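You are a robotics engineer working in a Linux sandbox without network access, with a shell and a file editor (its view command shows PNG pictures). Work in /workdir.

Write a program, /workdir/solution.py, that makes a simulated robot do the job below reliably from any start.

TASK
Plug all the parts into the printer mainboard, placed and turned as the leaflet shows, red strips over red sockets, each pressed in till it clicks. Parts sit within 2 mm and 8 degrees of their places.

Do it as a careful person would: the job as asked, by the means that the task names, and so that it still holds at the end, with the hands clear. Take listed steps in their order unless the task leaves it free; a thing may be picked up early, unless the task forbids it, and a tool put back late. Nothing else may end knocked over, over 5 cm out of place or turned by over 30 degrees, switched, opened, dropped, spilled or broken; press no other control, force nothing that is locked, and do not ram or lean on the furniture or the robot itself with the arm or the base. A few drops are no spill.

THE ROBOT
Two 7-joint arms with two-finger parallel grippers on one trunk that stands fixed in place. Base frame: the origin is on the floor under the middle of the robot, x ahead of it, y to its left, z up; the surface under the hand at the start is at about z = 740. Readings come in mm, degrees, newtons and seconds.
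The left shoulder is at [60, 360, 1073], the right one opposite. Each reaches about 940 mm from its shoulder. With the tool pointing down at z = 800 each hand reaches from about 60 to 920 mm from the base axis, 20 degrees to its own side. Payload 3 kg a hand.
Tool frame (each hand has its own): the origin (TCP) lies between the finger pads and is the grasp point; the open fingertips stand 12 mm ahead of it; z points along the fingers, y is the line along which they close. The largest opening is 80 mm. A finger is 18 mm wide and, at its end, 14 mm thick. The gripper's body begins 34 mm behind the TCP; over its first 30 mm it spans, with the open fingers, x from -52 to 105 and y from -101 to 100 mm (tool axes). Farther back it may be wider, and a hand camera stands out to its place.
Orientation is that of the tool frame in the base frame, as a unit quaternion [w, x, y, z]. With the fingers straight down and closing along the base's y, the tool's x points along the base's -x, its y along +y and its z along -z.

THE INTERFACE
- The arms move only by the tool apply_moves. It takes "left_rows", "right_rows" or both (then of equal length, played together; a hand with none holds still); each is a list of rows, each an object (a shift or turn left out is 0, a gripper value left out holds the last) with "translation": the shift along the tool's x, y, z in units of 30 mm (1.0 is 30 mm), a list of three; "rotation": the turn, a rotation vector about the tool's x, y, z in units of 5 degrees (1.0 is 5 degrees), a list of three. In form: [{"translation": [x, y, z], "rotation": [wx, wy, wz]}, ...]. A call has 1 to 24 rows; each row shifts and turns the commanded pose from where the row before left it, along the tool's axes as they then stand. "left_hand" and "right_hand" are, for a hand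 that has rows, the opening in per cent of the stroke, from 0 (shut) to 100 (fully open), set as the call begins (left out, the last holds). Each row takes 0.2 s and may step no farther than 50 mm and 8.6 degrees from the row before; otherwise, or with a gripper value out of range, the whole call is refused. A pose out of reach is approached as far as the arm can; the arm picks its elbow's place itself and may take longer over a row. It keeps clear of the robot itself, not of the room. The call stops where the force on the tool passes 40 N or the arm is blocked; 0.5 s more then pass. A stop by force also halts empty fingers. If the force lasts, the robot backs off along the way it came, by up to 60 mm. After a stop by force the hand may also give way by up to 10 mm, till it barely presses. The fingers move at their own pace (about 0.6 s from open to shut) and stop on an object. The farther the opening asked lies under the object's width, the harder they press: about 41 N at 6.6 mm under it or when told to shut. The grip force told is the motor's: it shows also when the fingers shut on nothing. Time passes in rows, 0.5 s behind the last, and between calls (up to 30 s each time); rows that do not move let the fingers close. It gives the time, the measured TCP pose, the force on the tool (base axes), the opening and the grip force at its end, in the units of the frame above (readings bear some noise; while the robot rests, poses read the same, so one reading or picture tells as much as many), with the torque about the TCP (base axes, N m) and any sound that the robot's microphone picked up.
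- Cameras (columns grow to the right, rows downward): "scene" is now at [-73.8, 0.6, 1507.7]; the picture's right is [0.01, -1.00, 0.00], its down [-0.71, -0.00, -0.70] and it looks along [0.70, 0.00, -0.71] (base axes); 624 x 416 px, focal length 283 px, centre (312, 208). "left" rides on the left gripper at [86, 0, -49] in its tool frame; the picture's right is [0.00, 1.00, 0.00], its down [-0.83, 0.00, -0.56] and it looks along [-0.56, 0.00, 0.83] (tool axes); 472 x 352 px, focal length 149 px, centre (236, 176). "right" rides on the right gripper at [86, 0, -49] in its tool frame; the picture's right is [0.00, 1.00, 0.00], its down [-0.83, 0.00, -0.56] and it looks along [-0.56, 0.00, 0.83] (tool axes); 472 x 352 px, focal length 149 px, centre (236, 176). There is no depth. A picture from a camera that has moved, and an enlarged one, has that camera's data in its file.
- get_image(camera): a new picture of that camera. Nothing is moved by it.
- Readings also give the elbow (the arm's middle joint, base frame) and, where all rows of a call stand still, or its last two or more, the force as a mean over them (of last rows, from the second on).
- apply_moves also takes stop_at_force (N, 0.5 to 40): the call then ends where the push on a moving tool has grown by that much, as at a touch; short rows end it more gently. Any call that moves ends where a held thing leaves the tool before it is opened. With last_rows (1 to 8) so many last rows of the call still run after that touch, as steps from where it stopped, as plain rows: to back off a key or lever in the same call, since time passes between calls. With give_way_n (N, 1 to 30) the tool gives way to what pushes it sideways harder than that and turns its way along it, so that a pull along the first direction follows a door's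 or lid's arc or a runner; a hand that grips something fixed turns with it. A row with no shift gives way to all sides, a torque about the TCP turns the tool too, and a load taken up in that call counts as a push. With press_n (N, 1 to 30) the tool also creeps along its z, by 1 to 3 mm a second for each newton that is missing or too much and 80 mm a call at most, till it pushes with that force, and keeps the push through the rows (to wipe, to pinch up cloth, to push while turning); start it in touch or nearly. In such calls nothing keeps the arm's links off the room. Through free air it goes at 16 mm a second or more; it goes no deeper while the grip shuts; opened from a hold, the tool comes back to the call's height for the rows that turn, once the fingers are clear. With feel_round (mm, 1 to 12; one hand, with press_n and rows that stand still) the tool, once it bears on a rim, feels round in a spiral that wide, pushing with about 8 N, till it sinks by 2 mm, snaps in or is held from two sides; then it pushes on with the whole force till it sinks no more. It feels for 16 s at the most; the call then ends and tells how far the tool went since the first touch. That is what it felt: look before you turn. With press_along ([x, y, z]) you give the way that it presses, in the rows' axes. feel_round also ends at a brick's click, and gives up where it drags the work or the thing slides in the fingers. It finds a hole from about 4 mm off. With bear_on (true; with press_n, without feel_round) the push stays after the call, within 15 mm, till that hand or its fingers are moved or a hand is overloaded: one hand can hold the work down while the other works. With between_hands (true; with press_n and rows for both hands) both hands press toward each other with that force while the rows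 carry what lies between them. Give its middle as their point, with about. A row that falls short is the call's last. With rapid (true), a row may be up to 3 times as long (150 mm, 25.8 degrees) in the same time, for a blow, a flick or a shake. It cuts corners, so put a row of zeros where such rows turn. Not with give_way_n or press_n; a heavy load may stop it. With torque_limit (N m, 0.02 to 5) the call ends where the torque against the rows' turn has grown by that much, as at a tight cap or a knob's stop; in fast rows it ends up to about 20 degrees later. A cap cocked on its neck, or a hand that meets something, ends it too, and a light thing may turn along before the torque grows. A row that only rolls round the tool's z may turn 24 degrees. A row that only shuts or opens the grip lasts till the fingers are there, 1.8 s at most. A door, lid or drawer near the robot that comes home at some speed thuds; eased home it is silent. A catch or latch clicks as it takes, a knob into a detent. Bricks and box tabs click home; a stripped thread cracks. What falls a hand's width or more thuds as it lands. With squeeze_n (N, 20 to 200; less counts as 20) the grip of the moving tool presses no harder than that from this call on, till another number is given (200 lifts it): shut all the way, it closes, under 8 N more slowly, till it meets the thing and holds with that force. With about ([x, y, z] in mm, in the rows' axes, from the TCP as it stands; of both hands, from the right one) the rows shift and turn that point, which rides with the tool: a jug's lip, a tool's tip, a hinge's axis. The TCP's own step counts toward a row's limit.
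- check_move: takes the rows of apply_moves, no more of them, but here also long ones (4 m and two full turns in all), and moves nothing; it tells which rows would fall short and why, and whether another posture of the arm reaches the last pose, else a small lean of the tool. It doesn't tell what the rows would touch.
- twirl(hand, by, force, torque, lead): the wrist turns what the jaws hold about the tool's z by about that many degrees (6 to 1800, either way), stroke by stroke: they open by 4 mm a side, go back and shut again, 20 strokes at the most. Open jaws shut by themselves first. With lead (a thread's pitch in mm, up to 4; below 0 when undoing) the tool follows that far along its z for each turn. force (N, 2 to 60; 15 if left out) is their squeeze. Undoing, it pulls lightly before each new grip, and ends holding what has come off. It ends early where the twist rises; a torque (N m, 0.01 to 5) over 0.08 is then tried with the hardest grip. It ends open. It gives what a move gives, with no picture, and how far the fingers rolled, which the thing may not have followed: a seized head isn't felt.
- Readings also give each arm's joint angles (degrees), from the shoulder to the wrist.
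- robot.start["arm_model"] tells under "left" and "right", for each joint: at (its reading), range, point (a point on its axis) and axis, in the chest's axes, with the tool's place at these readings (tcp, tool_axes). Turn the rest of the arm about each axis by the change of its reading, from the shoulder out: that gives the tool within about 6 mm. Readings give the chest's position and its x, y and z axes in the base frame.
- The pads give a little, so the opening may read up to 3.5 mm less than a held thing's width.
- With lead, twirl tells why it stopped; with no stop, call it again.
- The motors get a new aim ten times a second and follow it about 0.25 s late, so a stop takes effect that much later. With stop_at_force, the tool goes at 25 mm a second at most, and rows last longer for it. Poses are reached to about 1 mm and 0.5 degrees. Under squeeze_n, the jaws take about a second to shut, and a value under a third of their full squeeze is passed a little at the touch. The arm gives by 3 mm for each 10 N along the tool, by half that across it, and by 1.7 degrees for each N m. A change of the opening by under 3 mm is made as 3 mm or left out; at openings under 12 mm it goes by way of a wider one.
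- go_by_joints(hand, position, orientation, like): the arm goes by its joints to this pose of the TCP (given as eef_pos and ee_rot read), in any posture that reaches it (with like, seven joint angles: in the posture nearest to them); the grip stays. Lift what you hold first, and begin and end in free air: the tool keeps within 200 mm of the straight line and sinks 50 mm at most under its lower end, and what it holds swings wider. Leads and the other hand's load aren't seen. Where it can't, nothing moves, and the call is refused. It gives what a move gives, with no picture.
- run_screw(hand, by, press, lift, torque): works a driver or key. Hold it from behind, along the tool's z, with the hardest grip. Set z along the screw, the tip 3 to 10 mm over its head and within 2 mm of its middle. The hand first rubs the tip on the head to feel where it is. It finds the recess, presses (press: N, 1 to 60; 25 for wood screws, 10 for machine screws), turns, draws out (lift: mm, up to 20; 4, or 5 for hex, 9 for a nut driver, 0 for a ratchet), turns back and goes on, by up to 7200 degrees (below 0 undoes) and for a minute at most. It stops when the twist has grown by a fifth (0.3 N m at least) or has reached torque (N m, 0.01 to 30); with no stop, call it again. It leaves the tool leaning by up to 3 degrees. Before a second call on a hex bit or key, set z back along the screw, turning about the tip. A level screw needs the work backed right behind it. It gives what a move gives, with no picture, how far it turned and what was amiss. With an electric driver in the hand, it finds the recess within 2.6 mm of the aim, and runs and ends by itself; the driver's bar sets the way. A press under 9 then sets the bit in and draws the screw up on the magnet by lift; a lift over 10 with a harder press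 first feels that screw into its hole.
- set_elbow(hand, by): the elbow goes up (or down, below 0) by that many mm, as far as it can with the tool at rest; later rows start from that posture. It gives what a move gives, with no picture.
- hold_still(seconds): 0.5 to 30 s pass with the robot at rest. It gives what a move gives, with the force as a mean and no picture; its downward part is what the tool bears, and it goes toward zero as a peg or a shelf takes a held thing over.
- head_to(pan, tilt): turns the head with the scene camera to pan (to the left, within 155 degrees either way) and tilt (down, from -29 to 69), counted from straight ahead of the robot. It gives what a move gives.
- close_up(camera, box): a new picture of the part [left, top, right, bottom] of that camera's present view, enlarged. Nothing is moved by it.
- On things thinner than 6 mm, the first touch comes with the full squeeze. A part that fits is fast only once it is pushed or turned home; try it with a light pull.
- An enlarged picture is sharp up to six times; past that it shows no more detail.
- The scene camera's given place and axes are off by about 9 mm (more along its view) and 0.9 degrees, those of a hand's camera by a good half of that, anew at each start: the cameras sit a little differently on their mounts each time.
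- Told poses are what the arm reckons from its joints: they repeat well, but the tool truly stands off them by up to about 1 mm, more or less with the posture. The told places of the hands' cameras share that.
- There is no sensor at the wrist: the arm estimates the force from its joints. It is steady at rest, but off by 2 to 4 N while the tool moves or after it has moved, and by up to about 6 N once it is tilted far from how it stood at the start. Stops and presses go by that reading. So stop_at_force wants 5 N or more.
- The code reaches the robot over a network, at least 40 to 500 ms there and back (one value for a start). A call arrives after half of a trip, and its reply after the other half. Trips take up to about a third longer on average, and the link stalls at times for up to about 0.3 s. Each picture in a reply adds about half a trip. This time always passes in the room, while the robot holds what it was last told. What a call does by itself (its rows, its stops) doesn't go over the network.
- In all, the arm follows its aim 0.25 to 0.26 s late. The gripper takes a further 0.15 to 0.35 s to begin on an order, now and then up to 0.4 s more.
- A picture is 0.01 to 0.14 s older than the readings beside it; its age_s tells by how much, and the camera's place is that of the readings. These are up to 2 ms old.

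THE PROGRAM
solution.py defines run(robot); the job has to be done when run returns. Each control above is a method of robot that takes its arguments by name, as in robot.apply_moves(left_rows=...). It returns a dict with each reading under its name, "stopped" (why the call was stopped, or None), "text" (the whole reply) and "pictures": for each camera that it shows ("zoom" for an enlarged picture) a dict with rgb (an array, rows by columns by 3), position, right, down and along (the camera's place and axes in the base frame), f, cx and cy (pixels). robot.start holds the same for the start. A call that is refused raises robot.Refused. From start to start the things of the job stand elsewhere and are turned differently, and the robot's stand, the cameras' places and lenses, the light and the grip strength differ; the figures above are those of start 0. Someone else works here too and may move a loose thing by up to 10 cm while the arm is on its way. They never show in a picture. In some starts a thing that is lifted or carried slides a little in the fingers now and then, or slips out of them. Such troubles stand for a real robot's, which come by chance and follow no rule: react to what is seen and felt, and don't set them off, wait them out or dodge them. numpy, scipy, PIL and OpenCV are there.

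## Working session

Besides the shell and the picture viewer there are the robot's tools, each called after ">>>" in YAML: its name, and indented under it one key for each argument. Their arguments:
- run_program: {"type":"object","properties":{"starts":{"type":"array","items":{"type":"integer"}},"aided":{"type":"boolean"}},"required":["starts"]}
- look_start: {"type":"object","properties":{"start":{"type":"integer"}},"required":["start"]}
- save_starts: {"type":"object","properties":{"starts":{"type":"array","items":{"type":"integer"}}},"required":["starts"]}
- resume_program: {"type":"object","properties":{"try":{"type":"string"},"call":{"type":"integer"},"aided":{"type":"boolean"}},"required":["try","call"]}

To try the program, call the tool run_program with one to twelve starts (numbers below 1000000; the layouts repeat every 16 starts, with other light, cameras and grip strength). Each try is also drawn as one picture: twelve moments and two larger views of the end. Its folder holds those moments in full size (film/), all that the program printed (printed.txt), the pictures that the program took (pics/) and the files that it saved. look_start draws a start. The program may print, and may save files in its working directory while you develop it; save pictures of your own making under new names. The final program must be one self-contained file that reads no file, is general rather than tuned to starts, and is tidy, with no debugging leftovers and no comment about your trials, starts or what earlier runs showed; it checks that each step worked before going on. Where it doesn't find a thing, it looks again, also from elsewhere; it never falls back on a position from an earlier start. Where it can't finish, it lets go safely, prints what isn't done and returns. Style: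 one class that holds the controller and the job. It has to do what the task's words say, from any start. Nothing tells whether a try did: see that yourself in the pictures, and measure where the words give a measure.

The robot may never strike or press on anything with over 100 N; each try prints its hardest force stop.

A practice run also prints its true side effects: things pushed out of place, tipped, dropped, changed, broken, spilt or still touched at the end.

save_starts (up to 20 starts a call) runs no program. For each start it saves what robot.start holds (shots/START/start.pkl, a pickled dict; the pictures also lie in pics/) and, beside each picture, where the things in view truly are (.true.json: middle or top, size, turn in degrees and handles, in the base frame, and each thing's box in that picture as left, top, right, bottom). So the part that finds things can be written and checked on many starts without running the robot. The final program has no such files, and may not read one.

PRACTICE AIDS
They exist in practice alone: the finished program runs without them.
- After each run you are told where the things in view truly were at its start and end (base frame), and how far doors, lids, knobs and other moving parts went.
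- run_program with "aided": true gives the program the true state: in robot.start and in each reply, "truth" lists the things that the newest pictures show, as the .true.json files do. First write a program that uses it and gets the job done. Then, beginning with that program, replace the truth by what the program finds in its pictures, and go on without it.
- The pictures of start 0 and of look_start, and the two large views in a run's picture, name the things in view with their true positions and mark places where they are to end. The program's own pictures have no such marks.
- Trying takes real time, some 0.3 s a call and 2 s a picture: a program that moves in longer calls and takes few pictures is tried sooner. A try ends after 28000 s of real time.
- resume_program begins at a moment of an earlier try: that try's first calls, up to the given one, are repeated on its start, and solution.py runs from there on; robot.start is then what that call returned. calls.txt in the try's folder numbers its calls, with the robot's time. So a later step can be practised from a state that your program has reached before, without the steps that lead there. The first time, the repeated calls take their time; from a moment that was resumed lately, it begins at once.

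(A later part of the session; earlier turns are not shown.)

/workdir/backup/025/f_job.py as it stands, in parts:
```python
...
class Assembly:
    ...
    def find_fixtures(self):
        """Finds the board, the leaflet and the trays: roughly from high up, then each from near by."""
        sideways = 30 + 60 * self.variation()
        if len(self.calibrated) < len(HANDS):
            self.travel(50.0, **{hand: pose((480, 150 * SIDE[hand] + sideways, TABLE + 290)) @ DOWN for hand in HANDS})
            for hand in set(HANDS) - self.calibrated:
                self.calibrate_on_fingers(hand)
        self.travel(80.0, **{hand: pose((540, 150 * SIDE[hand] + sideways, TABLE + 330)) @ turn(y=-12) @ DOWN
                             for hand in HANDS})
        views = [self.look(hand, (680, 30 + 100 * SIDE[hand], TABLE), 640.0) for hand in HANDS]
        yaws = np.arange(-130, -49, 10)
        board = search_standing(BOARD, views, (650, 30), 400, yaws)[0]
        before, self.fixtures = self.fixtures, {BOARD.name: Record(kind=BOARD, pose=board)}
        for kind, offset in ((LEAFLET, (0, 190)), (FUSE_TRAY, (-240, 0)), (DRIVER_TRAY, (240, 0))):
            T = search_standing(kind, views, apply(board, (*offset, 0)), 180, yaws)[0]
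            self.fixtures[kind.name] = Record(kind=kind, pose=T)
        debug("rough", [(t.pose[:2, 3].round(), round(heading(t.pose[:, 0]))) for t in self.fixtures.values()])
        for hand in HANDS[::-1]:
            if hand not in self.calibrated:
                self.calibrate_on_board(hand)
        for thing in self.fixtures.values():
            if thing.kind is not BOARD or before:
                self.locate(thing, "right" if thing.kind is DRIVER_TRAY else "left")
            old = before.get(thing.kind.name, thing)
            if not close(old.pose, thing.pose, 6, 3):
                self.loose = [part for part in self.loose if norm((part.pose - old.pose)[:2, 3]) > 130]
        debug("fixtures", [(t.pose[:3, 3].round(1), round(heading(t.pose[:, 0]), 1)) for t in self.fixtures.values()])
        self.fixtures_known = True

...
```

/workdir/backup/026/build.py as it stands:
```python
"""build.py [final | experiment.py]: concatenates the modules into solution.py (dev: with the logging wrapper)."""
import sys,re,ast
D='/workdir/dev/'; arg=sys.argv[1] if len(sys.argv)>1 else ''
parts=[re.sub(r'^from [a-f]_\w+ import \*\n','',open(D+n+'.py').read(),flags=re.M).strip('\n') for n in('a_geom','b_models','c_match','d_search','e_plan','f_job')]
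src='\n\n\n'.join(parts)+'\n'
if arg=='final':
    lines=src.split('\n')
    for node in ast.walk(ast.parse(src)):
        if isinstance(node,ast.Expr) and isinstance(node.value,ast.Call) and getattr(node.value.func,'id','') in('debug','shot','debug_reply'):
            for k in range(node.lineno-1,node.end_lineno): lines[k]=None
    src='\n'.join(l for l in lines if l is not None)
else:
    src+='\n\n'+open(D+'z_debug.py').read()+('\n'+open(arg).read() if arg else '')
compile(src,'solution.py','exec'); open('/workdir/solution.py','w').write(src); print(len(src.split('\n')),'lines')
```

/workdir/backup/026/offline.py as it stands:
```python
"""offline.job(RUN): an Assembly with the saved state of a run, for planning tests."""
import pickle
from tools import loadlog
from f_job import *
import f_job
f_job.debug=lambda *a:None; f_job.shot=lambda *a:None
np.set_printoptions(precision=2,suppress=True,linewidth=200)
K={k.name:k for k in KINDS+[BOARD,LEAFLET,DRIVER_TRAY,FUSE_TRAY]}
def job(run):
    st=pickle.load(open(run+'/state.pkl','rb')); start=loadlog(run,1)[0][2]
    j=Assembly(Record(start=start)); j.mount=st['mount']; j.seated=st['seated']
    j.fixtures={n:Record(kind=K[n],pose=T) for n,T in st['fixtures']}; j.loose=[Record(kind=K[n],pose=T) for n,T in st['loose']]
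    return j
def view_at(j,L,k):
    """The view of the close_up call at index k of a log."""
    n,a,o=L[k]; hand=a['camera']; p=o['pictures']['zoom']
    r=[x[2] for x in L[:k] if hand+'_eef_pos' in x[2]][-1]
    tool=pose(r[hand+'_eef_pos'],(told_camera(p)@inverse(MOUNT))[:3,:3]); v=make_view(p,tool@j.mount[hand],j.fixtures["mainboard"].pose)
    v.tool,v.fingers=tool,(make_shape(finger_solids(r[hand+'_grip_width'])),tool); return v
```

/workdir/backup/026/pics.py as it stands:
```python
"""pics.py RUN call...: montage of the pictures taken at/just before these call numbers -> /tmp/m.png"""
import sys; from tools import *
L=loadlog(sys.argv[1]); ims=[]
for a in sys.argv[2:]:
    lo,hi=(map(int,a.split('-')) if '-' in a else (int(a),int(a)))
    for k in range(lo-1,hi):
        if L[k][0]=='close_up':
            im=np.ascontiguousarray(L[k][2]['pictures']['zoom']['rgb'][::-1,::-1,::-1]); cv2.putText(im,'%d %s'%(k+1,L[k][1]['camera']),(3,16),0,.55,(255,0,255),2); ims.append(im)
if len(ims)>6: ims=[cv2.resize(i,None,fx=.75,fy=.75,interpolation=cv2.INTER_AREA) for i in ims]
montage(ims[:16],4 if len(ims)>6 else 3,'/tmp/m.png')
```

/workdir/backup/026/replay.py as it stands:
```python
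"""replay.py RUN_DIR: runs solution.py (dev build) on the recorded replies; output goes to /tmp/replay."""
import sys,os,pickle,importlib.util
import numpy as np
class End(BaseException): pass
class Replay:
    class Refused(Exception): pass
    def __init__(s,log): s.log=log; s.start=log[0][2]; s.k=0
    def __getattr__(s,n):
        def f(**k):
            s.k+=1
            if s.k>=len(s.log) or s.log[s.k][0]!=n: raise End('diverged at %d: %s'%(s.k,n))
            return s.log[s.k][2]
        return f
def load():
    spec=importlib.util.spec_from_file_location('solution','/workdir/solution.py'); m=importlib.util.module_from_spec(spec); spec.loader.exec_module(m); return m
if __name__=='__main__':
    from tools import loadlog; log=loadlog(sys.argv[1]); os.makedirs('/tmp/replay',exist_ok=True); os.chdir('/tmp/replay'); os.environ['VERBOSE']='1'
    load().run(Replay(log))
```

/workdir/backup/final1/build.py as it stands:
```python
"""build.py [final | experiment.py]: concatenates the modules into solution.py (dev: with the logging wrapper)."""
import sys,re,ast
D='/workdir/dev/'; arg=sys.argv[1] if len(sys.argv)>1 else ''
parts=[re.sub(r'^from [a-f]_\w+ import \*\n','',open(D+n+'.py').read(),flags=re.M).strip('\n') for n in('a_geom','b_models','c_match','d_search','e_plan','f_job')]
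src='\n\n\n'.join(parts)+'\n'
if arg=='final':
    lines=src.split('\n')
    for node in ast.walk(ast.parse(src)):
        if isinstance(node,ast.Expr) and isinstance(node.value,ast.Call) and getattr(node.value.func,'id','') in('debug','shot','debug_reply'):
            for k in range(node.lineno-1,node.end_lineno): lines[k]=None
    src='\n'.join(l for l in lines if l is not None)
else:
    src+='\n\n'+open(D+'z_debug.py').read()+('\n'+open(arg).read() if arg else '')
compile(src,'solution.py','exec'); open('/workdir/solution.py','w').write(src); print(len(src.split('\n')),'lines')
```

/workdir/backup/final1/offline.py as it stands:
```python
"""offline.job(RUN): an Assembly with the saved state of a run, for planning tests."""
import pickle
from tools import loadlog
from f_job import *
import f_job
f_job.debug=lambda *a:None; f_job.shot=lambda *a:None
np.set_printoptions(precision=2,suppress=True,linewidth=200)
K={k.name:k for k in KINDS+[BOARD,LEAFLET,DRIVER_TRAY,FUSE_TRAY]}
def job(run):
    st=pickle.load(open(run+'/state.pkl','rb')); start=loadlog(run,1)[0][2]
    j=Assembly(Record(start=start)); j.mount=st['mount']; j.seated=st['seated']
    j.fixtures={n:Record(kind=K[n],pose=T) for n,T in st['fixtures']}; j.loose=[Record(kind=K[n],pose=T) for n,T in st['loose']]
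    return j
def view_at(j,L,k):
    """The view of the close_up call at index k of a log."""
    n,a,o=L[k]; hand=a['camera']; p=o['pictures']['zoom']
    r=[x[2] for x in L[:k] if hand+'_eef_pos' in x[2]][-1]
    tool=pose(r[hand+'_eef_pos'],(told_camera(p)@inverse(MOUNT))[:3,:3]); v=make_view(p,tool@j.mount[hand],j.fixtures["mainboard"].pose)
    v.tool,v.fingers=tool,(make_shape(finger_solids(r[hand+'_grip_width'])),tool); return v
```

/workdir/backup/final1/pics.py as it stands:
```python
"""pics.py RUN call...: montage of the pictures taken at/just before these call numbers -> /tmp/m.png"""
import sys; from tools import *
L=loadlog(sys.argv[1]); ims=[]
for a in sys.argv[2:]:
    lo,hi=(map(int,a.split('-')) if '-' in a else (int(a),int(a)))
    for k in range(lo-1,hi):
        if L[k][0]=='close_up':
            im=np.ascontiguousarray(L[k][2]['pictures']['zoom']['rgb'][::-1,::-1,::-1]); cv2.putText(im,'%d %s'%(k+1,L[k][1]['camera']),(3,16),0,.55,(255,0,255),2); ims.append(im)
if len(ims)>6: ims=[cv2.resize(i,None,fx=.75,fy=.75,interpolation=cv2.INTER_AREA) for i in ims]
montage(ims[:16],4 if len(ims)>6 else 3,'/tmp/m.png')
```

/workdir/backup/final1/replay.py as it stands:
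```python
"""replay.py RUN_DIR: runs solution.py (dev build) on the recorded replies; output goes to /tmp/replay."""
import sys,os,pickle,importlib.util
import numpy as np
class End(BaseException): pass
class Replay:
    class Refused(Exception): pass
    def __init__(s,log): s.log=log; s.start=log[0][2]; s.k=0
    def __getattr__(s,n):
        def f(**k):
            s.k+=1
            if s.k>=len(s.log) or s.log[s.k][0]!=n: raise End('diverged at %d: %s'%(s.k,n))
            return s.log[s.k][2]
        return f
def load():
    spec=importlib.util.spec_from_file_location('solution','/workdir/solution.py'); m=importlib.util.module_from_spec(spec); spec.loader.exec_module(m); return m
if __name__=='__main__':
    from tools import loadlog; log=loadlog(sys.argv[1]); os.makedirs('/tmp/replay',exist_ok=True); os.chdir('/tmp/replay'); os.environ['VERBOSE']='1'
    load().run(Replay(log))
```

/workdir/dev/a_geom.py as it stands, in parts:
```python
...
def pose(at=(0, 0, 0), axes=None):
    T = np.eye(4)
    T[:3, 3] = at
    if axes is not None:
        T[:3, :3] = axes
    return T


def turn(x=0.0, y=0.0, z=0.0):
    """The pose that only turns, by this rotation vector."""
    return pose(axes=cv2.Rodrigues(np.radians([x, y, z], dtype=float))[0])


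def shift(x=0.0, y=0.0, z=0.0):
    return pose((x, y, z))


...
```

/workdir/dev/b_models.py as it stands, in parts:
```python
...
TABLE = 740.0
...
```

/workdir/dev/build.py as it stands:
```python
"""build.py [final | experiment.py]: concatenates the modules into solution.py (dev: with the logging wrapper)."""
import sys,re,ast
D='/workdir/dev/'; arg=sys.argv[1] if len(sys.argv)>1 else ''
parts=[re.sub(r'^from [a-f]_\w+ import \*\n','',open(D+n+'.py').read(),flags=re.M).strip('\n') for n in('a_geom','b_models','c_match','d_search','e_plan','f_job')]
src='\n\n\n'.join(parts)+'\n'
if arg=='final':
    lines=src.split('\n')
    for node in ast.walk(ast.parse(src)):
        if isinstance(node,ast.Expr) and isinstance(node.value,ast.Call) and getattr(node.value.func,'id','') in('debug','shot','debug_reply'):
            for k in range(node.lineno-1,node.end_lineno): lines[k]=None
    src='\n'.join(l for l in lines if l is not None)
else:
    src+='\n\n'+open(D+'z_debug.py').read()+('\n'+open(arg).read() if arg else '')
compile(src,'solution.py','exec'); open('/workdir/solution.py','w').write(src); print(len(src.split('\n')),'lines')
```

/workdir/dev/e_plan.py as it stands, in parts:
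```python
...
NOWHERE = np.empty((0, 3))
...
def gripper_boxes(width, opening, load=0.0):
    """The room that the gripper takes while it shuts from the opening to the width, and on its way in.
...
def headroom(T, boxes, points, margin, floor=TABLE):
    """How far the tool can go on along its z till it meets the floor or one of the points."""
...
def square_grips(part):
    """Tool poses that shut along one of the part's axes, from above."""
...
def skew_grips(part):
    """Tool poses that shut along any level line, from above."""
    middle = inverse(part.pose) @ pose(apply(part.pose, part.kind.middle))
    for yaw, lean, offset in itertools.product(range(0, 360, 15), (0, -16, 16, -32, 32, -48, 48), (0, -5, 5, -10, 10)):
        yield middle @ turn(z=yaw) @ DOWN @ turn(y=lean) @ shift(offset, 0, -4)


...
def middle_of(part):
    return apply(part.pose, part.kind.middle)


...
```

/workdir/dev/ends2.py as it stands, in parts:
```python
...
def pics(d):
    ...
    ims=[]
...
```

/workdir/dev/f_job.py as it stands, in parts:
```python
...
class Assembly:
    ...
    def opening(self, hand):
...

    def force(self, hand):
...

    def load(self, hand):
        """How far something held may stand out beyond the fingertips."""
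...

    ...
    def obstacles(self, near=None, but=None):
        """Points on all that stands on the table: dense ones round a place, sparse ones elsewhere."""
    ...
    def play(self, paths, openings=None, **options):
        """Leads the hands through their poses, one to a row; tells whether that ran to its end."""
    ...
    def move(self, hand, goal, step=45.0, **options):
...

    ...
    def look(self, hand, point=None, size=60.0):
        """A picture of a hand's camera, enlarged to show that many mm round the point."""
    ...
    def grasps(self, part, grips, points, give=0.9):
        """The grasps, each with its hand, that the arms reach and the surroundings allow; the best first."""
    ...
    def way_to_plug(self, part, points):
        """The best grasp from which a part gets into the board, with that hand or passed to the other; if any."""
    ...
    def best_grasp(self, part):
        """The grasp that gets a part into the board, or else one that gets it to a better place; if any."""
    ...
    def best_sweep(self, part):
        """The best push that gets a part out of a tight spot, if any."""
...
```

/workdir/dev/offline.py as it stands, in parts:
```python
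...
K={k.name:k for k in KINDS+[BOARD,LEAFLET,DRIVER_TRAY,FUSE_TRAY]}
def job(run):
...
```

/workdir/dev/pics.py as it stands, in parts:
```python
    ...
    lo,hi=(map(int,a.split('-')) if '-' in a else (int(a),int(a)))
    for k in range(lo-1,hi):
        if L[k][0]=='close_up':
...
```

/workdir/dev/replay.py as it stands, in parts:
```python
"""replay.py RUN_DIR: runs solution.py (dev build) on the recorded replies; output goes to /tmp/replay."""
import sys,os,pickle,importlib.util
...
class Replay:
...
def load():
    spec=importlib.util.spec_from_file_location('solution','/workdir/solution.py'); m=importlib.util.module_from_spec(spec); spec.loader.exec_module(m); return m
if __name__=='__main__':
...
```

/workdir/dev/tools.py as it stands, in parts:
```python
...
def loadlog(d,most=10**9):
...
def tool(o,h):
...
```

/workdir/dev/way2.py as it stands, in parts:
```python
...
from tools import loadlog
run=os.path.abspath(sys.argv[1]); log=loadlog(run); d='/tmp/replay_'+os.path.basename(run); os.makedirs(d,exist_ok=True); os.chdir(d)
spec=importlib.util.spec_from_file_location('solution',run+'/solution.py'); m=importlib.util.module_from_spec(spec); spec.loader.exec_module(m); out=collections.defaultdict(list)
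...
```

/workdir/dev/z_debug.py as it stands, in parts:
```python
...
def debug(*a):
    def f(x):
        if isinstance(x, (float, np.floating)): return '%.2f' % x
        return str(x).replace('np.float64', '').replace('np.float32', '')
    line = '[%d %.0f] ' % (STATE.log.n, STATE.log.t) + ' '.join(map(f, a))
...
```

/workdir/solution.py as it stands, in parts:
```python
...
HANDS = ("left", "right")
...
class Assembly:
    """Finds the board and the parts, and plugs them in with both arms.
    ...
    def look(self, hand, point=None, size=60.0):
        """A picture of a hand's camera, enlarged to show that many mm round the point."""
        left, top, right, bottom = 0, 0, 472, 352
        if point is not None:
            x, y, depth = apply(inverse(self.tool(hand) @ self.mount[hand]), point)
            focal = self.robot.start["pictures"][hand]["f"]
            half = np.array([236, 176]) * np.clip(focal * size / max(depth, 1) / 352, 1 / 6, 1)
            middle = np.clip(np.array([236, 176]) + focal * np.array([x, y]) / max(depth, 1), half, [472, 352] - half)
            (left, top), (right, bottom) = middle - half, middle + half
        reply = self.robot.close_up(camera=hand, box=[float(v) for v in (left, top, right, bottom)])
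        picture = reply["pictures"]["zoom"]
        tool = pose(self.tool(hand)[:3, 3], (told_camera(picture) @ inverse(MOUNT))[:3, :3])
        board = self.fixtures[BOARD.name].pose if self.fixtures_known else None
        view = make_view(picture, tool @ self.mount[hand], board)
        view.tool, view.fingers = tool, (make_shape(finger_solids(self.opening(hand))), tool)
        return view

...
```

View /tmp/m.png

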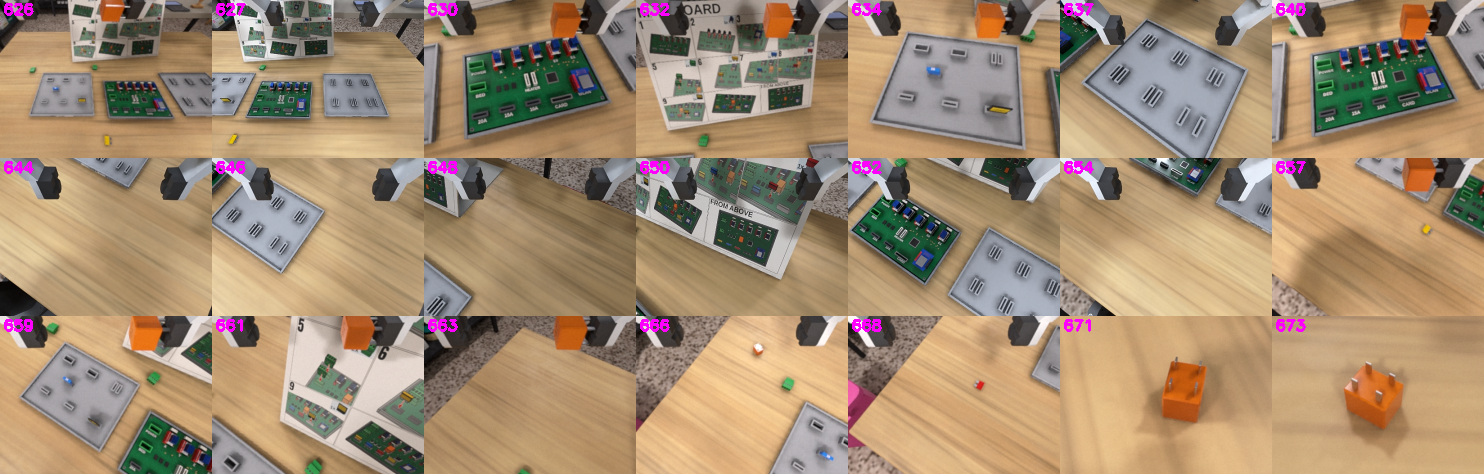

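```bash
cd /workdir/dev && cat > grab_cases.py <<'EOF'
"""grab_cases.py RUN: replays a run up to its first pin-tip grasp and saves the situation to /tmp/case_RUN.pkl"""
import sys,os,pickle,importlib.util
from replay import *
from tools import loadlog
run=os.path.abspath(sys.argv[1]); log=loadlog(run); name=os.path.basename(run); d='/tmp/replay_'+name; os.makedirs(d,exist_ok=True); os.chdir(d)
src=open(run+'/solution.py').read()
first=[e for e in log if e[0]=='close_up'][0][1]['camera']
src=src.replace("for hand in set(HANDS) - self.calibrated:","for hand in sorted(set(HANDS) - self.calibrated, reverse=%s):"%(first=='right'))
m=type(sys)('solution'); exec(compile(src,'s','exec'),m.__dict__); m.shot=lambda *a:None; old=m.Assembly.pick
def pick(self,g):
    if abs(g.tool[2,1])>0.7 and g.part.kind is not m.TERMINAL and g.part.kind is not m.CARD:
        pickle.dump(dict(run=run,loose=[(p.kind.name,p.pose) for p in self.loose],k=[p is g.part for p in self.loose].index(True),seated=self.seated,fixtures=[(n,t.pose) for n,t in self.fixtures.items()]),open('/tmp/case_%s.pkl'%name,'wb')); print(name,'saved',flush=True); os._exit(0)
    return old(self,g)
m.Assembly.pick=pick; m.run(Replay(log))
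EOF
time (ls -d ../runs/026_start116 ../runs/026_start119 ../runs/026_start120 ../runs/025_start108 ../runs/025_start113 ../runs/023_start107 ../runs/021_start97 ../runs/020_start92 | OMP_NUM_THREADS=1 timeout 570 xargs -P2 -n1 sh -c 'python3 grab_cases.py $0 2>&1 | tail -1')
```

```text
021_start97 saved
020_start92 saved
025_start108 saved
023_start107 saved
025_start113 saved
026_start116 saved
026_start119 saved
026_start120 saved
real	4m41.592s
user	9m0.307s
sys	0m4.916s
```

```bash
cd /workdir/dev && cat > t_tips.py <<'EOF'
import glob
from offline import *
for f in sorted(glob.glob('/tmp/case_*.pkl')):
    c=pickle.load(open(f,'rb')); j=job(c['run']); j.seated=c['seated']; j.fixtures={n:Record(kind=K[n],pose=T) for n,T in c['fixtures']}; j.loose=[Record(kind=K[n],pose=T) for n,T in c['loose']]
    part=j.loose[c['k']]; pts=j.obstacles(middle_of(part),part); print(f[10:-4],part.kind.name,middle_of(part),'pins',-part.pose[:3,2])
    sq=j.grasps(part,square_grips(part),pts); sk=j.grasps(part,skew_grips(part),pts,3.0)
    def top(gs,lo,hi):
        g=[g for g in gs if lo<=abs(g.tool[2,1])<hi][:1]; return '%.1f(%.2f)'%(g[0].merit,abs(g[0].tool[2,1])) if g else '-'
    d=j.way_to_plug(part,pts); s=j.best_sweep(part); b=j.best_grasp(part)
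    print('   square tips',top(sq,.7,2),'other',top(sq,0,.7),'| skew',top(sk,0,.3),top(sk,.3,.6),top(sk,.6,.8),top(sk,.8,2),'| direct',d and round(d.merit,1),'| sweep',s and (round(s.merit),(s.end-s.start)[:2,3].round()),'| chosen',b and (round(b.merit,1),round(abs(b.tool[2,1]),2)),flush=True)
EOF
python3 t_tips.py | sed 's/np.float64//g'
```

```text
020_start92 stepper driver [872.27 -82.15 747.22] pins [ 0.92 -0.3   0.26]
   square tips 7.8(1.00) other - | skew - - - 7.9(0.94) | direct None | sweep None | chosen ((2.8), (1.0))
021_start97 stepper driver [721.71 102.62 747.22] pins [ 0.01 -0.97  0.26]
   square tips 7.6(1.00) other - | skew 8.6(0.26) 11.2(0.49) 10.9(0.69) 11.2(0.84) | direct None | sweep None | chosen ((2.6), (1.0))
023_start107 heater relay [812.43  59.27 747.75] pins [0.29 0.96 0.  ]
   square tips 11.3(1.00) other 5.9(0.00) | skew - 10.3(0.52) 11.2(0.73) 11.2(1.00) | direct None | sweep (54, array([ 0., 72.])) | chosen (4, (1.0))
025_start108 stepper driver [871.77 -81.85 747.22] pins [ 0.92 -0.28  0.26]
   square tips 7.8(1.00) other - | skew - - - 7.9(0.94) | direct None | sweep None | chosen ((2.8), (1.0))
025_start113 stepper driver [721.45 102.6  747.22] pins [ 0.01 -0.97  0.26]
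   square tips 7.6(1.00) other - | skew 8.9(0.26) 11.3(0.49) 11.2(0.69) 11.2(0.93) | direct None | sweep None | chosen ((2.6), (1.0))
026_start116 heater relay [778.4   42.61 747.75] pins [ 0.53 -0.85  0.  ]
   square tips 11.3(1.00) other - | skew 9.7(0.23) 11.1(0.47) 11.0(0.69) 11.2(1.00) | direct None | sweep (46, array([-11.,  19.])) | chosen (4, (1.0))
026_start119 stepper driver [731.46 -11.31 747.22] pins [ 0.08 -0.96  0.26]
   square tips 8.6(1.00) other - | skew - 8.8(0.55) 10.3(0.74) 11.1(0.88) | direct None | sweep None | chosen ((3.6), (1.0))
026_start120 stepper driver [791.93  11.65 747.22] pins [0.29 0.92 0.26]
   square tips 8.5(1.00) other - | skew - 6.6(0.45) 10.0(0.65) 9.8(0.82) | direct None | sweep (61, array([-36.,  62.])) | chosen ((3.5), (1.0))
```

```bash
cd /workdir/dev && python3 - <<'EOF'
from ends2 import *
d='/workdir/runs/027_start129'; P=pics(d); C=[l.split() for l in open(d+'/calls.txt') if l[0].isdigit() or l.strip()[0].isdigit()]
cl=[c for c in C if c[-1]=='close_up']; print(len(P),len(cl))
m={p[0]:int(c[0]) for p,c in zip(P,cl)}; print([(k,m[k]) for k in (560,568,573,582,584)])
for c in C:
    if m[573]<=int(c[0])<=m[582]: print(' '.join(c))
EOF
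cat resume.py mkexp.py | head -50; cat z_debug.py | head -50
```

```text
347 347
[(560, 512), (568, 519), (573, 524), (582, 533), (584, 535)]
524 742.0 s close_up
525 746.9 s apply_moves
526 749.9 s apply_moves
527 750.9 s apply_moves
528 753.9 s apply_moves
529 755.1 s apply_moves
530 755.9 s apply_moves
531 757.9 s apply_moves
532 760.5 s apply_moves
533 760.6 s close_up
"""resume.py RUN nseated: builds solution.py so that it goes on from a resumed call with the run's saved state."""
import sys,pickle,os,numpy as np
from tools import loadlog
r=sys.argv[1]; st=pickle.load(open(r+'/state.pkl','rb')); l=lambda T:np.round(T,5).tolist()
import offline; j=offline.job(r); s0=loadlog(r,1)[0][2]
D=dict(mount={h:l(T) for h,T in st['mount'].items()},fixtures=[(n,l(T)) for n,T in st['fixtures']],seated={s:w for s,w in st['seated'].items() if s<int(sys.argv[2])},
       table={k:float(v) for k,v in vars(j.table).items()},start={'pictures':{h:{'f':float(s0['pictures'][h]['f'])} for h in ('left','right')},**{h+'_joint angles':list(map(float,s0[h+'_joint angles'])) for h in ('left','right')}})
open('/tmp/exp_resume.py','w').write('''SAVED=%r
table_edges=lambda view:Record(**SAVED['table'])
_init=Assembly.__init__
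def init(self,robot):
    now=dict(robot._r.hold_still(seconds=0.5)); robot.start={**now,**SAVED['start']}; robot.start['pictures']['scene']=robot._r.get_image(camera='scene')['pictures']['scene']
    _init(self,robot)
Assembly.__init__=init
def experiment(self):
    d=SAVED; K={k.name:k for k in KINDS+[BOARD,LEAFLET,DRIVER_TRAY,FUSE_TRAY]}
    A=lambda T:pose(np.array(T)[:3,3],Rotation.from_matrix(np.array(T)[:3,:3]).as_matrix())
    self.mount={h:A(T) for h,T in d['mount'].items()}; self.calibrated=set(HANDS); self.seated=d['seated']
    self.fixtures={n:Record(kind=K[n],pose=A(T)) for n,T in d['fixtures']}; self.fixtures_known=True
    %s
'''%(D,sys.argv[3] if len(sys.argv)>3 else 'self.run()'))
os.system('python3 /workdir/dev/build.py /tmp/exp_resume.py')
"""mkexp.py OUT 'body' RUN...: an experiment that starts from the saved state of a run with the same start."""
import sys,pickle,numpy as np
D={}
for r in sys.argv[3:]:
    st=pickle.load(open(r+'/state.pkl','rb')); s=pickle.load(open(r+'/log.pkl','rb'))[0][2]
    l=lambda T:np.round(T,5).tolist()
    D[round(s['left_eef_pos'][0])]=dict(mount={h:l(T) for h,T in st['mount'].items()},fixtures=[(n,l(T)) for n,T in st['fixtures']],loose=[(n,l(T)) for n,T in st['loose']])
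open(sys.argv[1],'w').write('''SAVED=%r
def experiment(self):
    d=SAVED[min(SAVED,key=lambda k:abs(k-self.now['left_eef_pos'][0]))]; K={k.name:k for k in KINDS+[BOARD,LEAFLET,DRIVER_TRAY,FUSE_TRAY]}
    A=lambda T:pose(np.array(T)[:3,3],Rotation.from_matrix(np.array(T)[:3,:3]).as_matrix())
    self.mount={h:A(T) for h,T in d['mount'].items()}
    self.fixtures={n:Record(kind=K[n],pose=A(T)) for n,T in d['fixtures']}; self.loose=[Record(kind=K[n],pose=A(T)) for n,T in d['loose']]
%s
'''%(D,sys.argv[2]))
import pickle, time, traceback, os
np.set_printoptions(precision=2, suppress=True, linewidth=220)
class Log:
    def __init__(s, robot):
        s._r = robot; s.start = robot.start; s.Refused = robot.Refused; s.n = 0; s.t = robot.start.get('time', 0)
        s.f = open('log.pkl', 'wb'); s.add('start', {}, robot.start)
    def add(s, *entry): pickle.dump(entry, s.f); s.n += 1
    def __getattr__(s, n):
        def f(**k):
            o = getattr(s._r, n)(**k); s.add(n, k, o); s.t = o.get('time', s.t); return o
        return f
STATE = Record(log=None, shots=0, job=None)
def debug(*a):
    def f(x):
        if isinstance(x, (float, np.floating)): return '%.2f' % x
        return str(x).replace('np.float64', '').replace('np.float32', '')
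    line = '[%d %.0f] ' % (STATE.log.n, STATE.log.t) + ' '.join(map(f, a))
    open('debug.txt', 'a').write(line + '\n')
    if os.environ.get('VERBOSE'): print(line)
def debug_reply(r):
    if r.get('stopped') or r.get('heard'): debug('REPLY', r.get('heard'), (r.get('stopped') or '')[:160])
def shot(name, shape, T, views, others=()):
    n = STATE.log.n
    for v in views:
        P = edge_samples(shape, T, v, 2.5, others).pixels
        im = v.rgb[:, :, ::-1].astype('u1')
        for u, w in P.round().astype(int): im[w, u] = (255, 0, 255)
        if len(P) and np.ptp(P, axis=0).max() > 260: im = cv2.resize(cv2.copyMakeBorder(im, 60, 60, 0, 0, 0), (260, 260), interpolation=cv2.INTER_AREA); im = cv2.copyMakeBorder(im, 0, 92, 0, 212, 0); P = np.array([[0, 0]])
        c = np.clip(((P.min(0) + P.max(0)) / 2 if len(P) else np.array([236, 176])).astype(int), 130, [342, 222])
        im = np.ascontiguousarray(im[c[1] - 130:c[1] + 130, c[0] - 130:c[0] + 130][::-1, ::-1])
        cv2.putText(im, '%d %s' % (n, name), (2, 12), 0, .45, (0, 0, 0), 3); cv2.putText(im, '%d %s' % (n, name), (2, 12), 0, .45, (255, 255, 255), 1)
        os.makedirs('shots', exist_ok=True); STATE.shots += 1; cv2.imwrite('shots/%04d_%03d.jpg' % (n, STATE.shots), im, [1, 92])
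def save_all():
    STATE.log.f.close(); j = STATE.job
    dump = lambda t: (t.kind.name, t.pose)
    pickle.dump(dict(mount=j.mount, fixtures=[dump(t) for t in j.fixtures.values()], loose=[dump(t) for t in j.loose],
                     seated=j.seated), open('state.pkl', 'wb'))
    import resource; debug('MEMORY', resource.getrusage(resource.RUSAGE_SELF).ru_maxrss // 1024, 'cpu', time.process_time())
def run(robot):
    STATE.log = Log(robot); STATE.job = Assembly(STATE.log)
    try:
        (experiment if 'experiment' in globals() else Assembly.run)(STATE.job)
    except BaseException:
        print(traceback.format_exc()[-700:]); debug(traceback.format_exc())
    finally:
        save_all()
```

```bash
cd /workdir && cat > dev/exp_stuck.py <<'EOF'
table_edges=lambda view:Record(near=250.,right=-600.,left=600.)
_init=Assembly.__init__
def init(self,robot):
    now=dict(robot._r.hold_still(seconds=0.5)); robot.start={**now,'pictures':{'left':{'f':149.},'right':{'f':149.},'scene':robot._r.get_image(camera='scene')['pictures']['scene']}}
    _init(self,robot)
Assembly.__init__=init
def experiment(self):
    h='left'
    def pic(tag):
        self.look(h,self.tool(h)[:3,3],70.0); debug(tag,self.tool(h)[:3,3],self.opening(h),self.force(h))
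    pic('start'); debug(self.tool(h)[:3,:3])
    up=self.tool(h)
    room=headroom(up,gripper_boxes(self.opening(h),self.opening(h)),NOWHERE,0); low=up@shift(z=room)
    def down():
        self.move(h,low@shift(z=-6),10.0); self.move(h,shift(z=-4)@low,1.0,stop_at_force=7); pic('touch')
    def lift(tag):
        self.move(h,shift(z=12)@low,5.0); pic(tag)
    down(); lift('after touch')
    down(); T=self.aim[h]; self.play({h:[T@shift(y=-4*k) for k in range(1,6)]+[T@shift(y=-20)]}); pic('dragged -y'); lift('after drag -y')
    down(); T=self.aim[h]; self.play({h:[T@shift(y=4*k) for k in range(1,6)]+[T@shift(y=20)]}); pic('dragged +y'); lift('after drag +y')
    T=self.aim[h]; self.play({h:[T@shift(y=20*(-1)**k) for k in range(12)]+[T]}); pic('shaken')
EOF
python3 dev/build.py dev/exp_stuck.py
```

```text
2137 lines
```

>>> resume_program:
  try: "027_start129"
  call: 531

```text
start 129: the program ran to its end; ended at 785 s after 24 calls; force stops 0; side effects: mb relay is still touched; picture: runs/028_start129/film.png
truly, at the start (base frame, mm): printer mainboard middle [600.0, 50.0, 752.0], turned -90.0 degrees; stepper driver middle [721.0, 103.0, 747.0], turned 90.0 degrees; stepper driver middle [663.0, -190.0, 757.0], turned 90.0 degrees; stepper driver middle [486.0, -58.0, 747.0], turned 129.0 degrees; stepper driver middle [712.0, -37.0, 747.0], turned 125.0 degrees; stepper driver middle [587.0, -190.0, 757.0], turned -90.0 degrees; wireless module middle [652.0, -365.0, 747.0], turned 40.0 degrees; heater relay middle [759.0, 357.0, 748.0], turned -156.0 degrees; memory card middle [585.0, 228.0, 760.0], turned -90.0 degrees; terminal block middle [735.0, 172.0, 746.0], turned -101.0 degrees; terminal block middle [721.0, 439.0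, 746.0], turned -87.0 degrees; blade fuse middle [487.0, 158.0, 742.0], turned 174.0 degrees; blade fuse middle [627.0, 321.0, 756.0], turned -90.0 degrees; blade fuse middle [465.0, 477.0, 742.0], turned 3.0 degrees; fuse tray middle [625.0, 290.0, 748.0], turned -90.0 degrees; driver tray middle [625.0, -190.0, 746.0], turned -90.0 degrees
truly, at the end (base frame, mm): printer mainboard middle [600.0, 50.0, 752.0], turned -91.0 degrees; stepper driver middle [633.0, -24.0, 766.0], turned -91.0 degrees; stepper driver middle [634.0, 63.0, 766.0], turned -91.0 degrees; stepper driver middle [633.0, 5.0, 766.0], turned -90.0 degrees; stepper driver middle [634.0, 34.0, 766.0], turned -91.0 degrees; stepper driver middle [634.0, 92.0, 766.0], turned -91.0 degrees; wireless module middle [573.0, -17.0, 761.0], turned -91.0 degrees; heater relay middle [404.0, 50.0, 760.0], turned -167.0 degrees; memory card middle [585.0, 228.0, 760.0], turned -90.0 degrees; terminal block middle [735.0, 172.0, 746.0], turned -101.0 degrees; terminal block middle [721.0, 439.0, 746.0], turned -87.0 degrees; blade fuse middle [487.0, 158.0, 742.0], turned 174.0 degrees; blade fuse middle [627.0, 321.0, 756.0], turned -90.0 degrees; blade fuse middle [465.0, 477.0, 742.0], turned 3.0 degrees; fuse tray middle [625.0, 290.0, 748.0], turned -90.0 degrees; driver tray middle [625.0, -190.0, 746.0], turned -90.0 degrees
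```

```bash
cd /workdir && cp backup/final1/solution.py solution.py && cat runs/028_start129/debug.txt | cut -c1-200; python3 dev/pics.py runs/028_start129 1-26
```

```text
[2 758] start [405.2  49.6 800.7] 28.90 [-1.2 -2.2 -1.5]
[2 758] [[ 0.01  1.    0.  ]
 [ 1.   -0.01  0.01]
 [ 0.01  0.   -1.  ]]
[4 764] REPLY None stopped in row 11 (left hand): the force on the tool changed by as much as was asked; the commanded pose now lies on the row's line, as far along as the tool go
[5 764] touch [404.9  49.4 752. ] 29.30 [-0.5 -0.7  0. ]
[7 766] after touch [405.4  50.6 764. ] 28.90 [ 0.1 -0.1 -2.8]
[9 770] REPLY None stopped in row 9 (left hand): the force on the tool changed by as much as was asked; the commanded pose now lies on the row's line, as far along as the tool got
[10 770] touch [405.4  50.6 751.9] 29.30 [-0.8 -1.6  0. ]
[12 772] dragged -y [385.5  51.  752.2] 28.90 [-0.1 -0.4 -2.1]
[14 774] after drag -y [405.9  50.6 764.9] 28.90 [-0.4 -1.5 -1.7]
[16 777] REPLY None stopped in row 10 (left hand): the force on the tool changed by as much as was asked; the commanded pose now lies on the row's line, as far along as the tool go
[17 777] touch [405.1  50.4 751.9] 28.90 [-0.7 -1.2 -0.4]
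[19 779] dragged +y [426.1  50.6 752.2] 29.30 [-0.1 -0.1 -0.3]
[21 782] after drag +y [406.   50.4 764.4] 28.90 [-0.2 -0.5 -1.2]
[23 785] shaken [406.3  49.9 764.2] 28.90 [-1.1 -0.7 -0.8]
[23 785] MEMORY 98 cpu 1.36Traceback (most recent call last):
  File "/workdir/dev/pics.py", line 7, in <module>
    if L[k][0]=='close_up':
       ~^^^
IndexError: list index out of range
```

View /tmp/m.png

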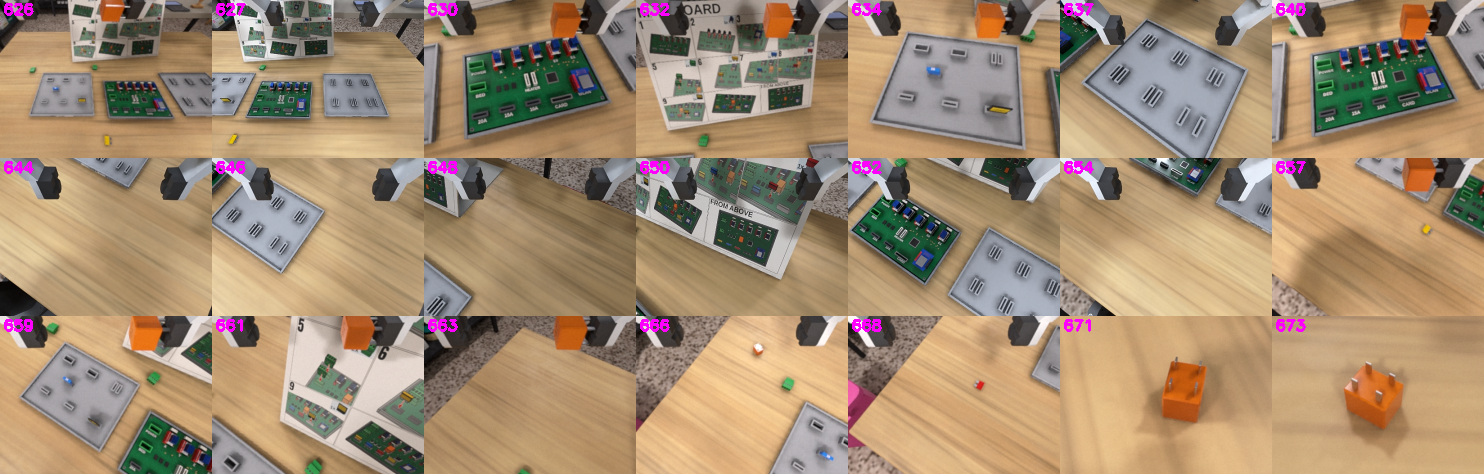

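```bash
cd /workdir && python3 dev/pics.py runs/028_start129 1-24
```

```text
Traceback (most recent call last):
  File "/workdir/dev/pics.py", line 7, in <module>
    if L[k][0]=='close_up':
       ~^^^
IndexError: list index out of range
```

View /tmp/m.png

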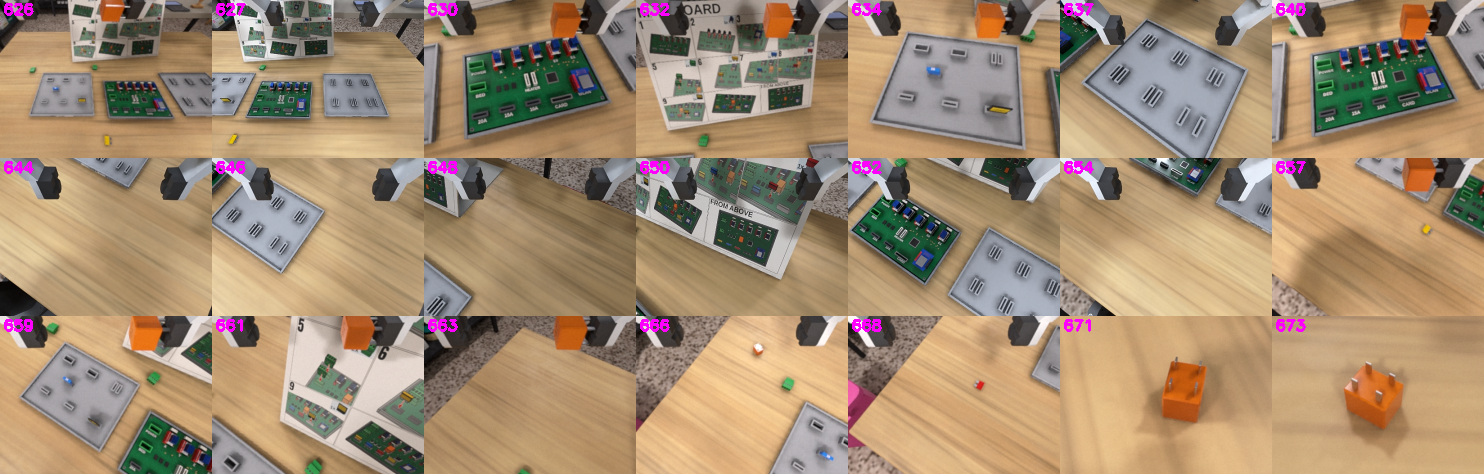

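```bash
cd /workdir && sed -i 's/for k in range(lo-1,hi):/for k in range(lo-1,min(hi,len(L))):/' dev/pics.py && python3 dev/pics.py runs/028_start129 1-24 && echo done
```

```text
done
```

View /tmp/m.png

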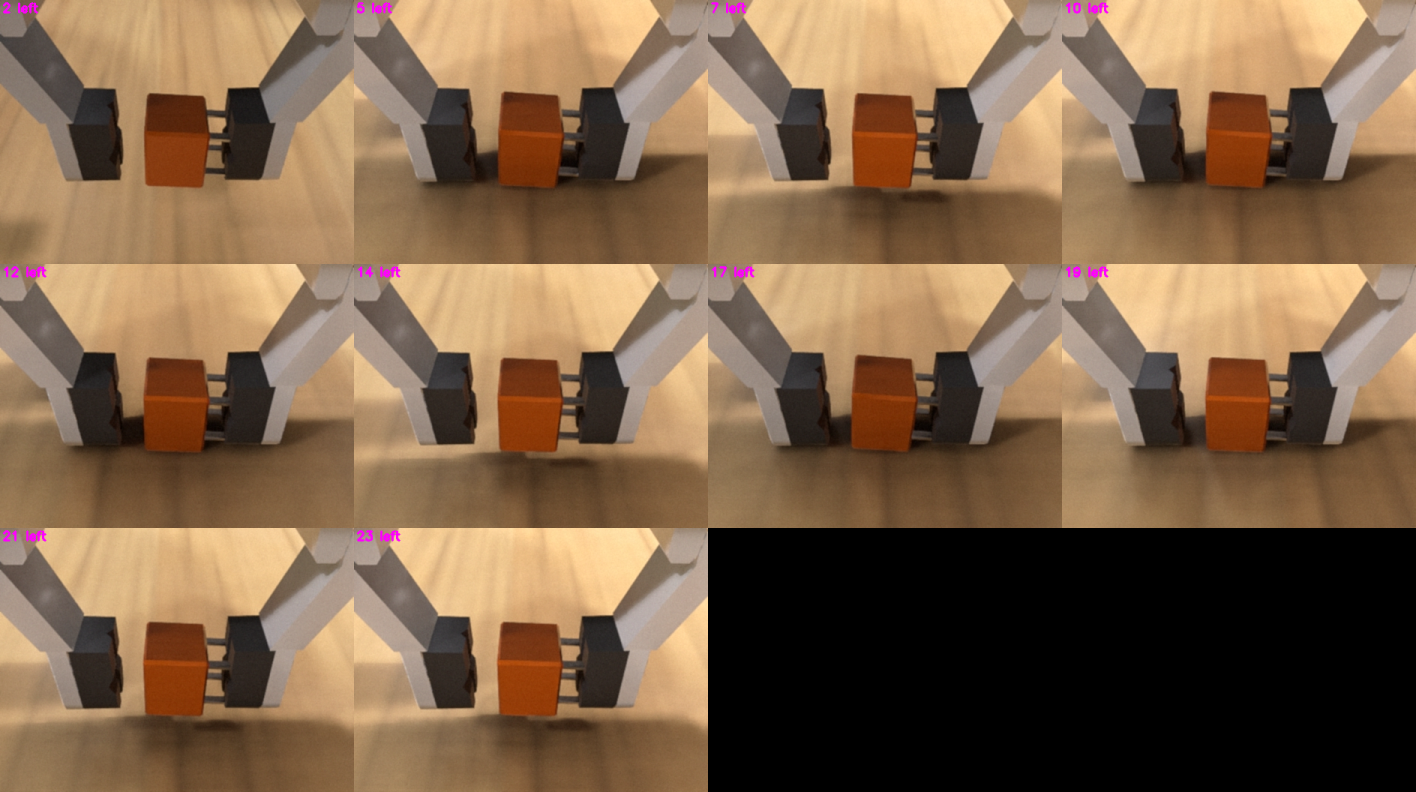

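```bash
cd /workdir && python3 - <<'EOF'
s=open('dev/exp_stuck.py').read(); s=s[:s.index("    up=self.tool(h)")]+'''    up=self.tool(h)
    for lean in (40,-40,55,-55):
        T=up@turn(y=lean); T[2,3]=TABLE+30
        self.move(h,shift(z=15)@T,10.0); self.move(h,T,10.0); self.move(h,shift(z=-24)@T,1.5,stop_at_force=7); pic('touch %d'%lean)
        self.move(h,T,5.0); pic('lifted'); self.move(h,shift(z=15)@T,10.0)
'''
open('dev/exp_stuck.py','w').write(s)
EOF
python3 dev/build.py dev/exp_stuck.py
```

```text
2132 lines
```

>>> resume_program:
  try: "027_start129"
  call: 531

```text
start 129: the program ran to its end; ended at 800 s after 31 calls; force stops 1, the hardest at 48 N; side effects: mb relay is still touched; picture: runs/029_start129/film.png
truly, at the start (base frame, mm): printer mainboard middle [600.0, 50.0, 752.0], turned -90.0 degrees; stepper driver middle [721.0, 103.0, 747.0], turned 90.0 degrees; stepper driver middle [663.0, -190.0, 757.0], turned 90.0 degrees; stepper driver middle [486.0, -58.0, 747.0], turned 129.0 degrees; stepper driver middle [712.0, -37.0, 747.0], turned 125.0 degrees; stepper driver middle [587.0, -190.0, 757.0], turned -90.0 degrees; wireless module middle [652.0, -365.0, 747.0], turned 40.0 degrees; heater relay middle [759.0, 357.0, 748.0], turned -156.0 degrees; memory card middle [585.0, 228.0, 760.0], turned -90.0 degrees; terminal block middle [735.0, 172.0, 746.0], turned -101.0 degrees; terminal block middle [721.0, 439.0, 746.0], turned -87.0 degrees; blade fuse middle [487.0, 158.0, 742.0], turned 174.0 degrees; blade fuse middle [627.0, 321.0, 756.0], turned -90.0 degrees; blade fuse middle [465.0, 477.0, 742.0], turned 3.0 degrees; fuse tray middle [625.0, 290.0, 748.0], turned -90.0 degrees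; driver tray middle [625.0, -190.0, 746.0], turned -90.0 degrees
truly, at the end (base frame, mm): printer mainboard middle [600.0, 50.0, 752.0], turned -91.0 degrees; wireless module middle [573.0, -17.0, 761.0], turned -91.0 degrees; heater relay middle [402.0, 47.0, 785.0], turned 93.0 degrees; fuse tray middle [625.0, 290.0, 748.0], turned -90.0 degrees; driver tray middle [625.0, -190.0, 746.0], turned -90.0 degrees
```

```bash
cd /workdir && cp backup/final1/solution.py solution.py && cat runs/029_start129/debug.txt | cut -c1-110; python3 dev/pics.py runs/029_start129 1-60 && echo done
```

```text
[2 758] start [405.2  49.6 800.7] 28.90 [-1.2 -2.2 -1.5]
[2 758] [[ 0.01  1.    0.  ]
 [ 1.   -0.01  0.01]
 [ 0.01  0.   -1.  ]]
[5 766] REPLY None stopped in row 13 (left hand): the force on the tool changed by as much as was asked; the c
[6 766] touch 40 [405.4  48.3 756.2] 28.90 [-0.4 -3.1 -1.8]
[8 768] lifted [405.2  50.2 769.8] 28.90 [-0.2 -3.5 -1.7]
[12 776] REPLY None stopped in row 8 (left hand): the force on the tool changed by as much as was asked; the c
[13 776] touch -40 [405.2  49.7 761.7] 28.90 [-1.   2.5 -0.1]
[15 778] lifted [405.4  49.5 769.6] 28.90 [-0.9  2.  -0.6]
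[19 787] REPLY None stopped in row 11 (left hand): the force on the tool changed by as much as was asked; the 
[20 787] touch 55 [405.   49.4 757.2] 28.90 [-0.7 -2.9 -3.5]
[22 789] lifted [404.7  49.7 769.8] 28.90 [-1.3 -3.8 -2.4]
[26 797] REPLY None stopped in row 4 (left hand): the force on the tool passed its limit at 48 N (the readings
[27 797] touch -55 [407.1  49.6 779.1] 28.90 [-1.5  2.4 -0.7]
[29 798] lifted [406.2  48.6 781.4] 28.90 [-2.6  3.2 33.8]
[30 800] MEMORY 98 cpu 0.93
done
```

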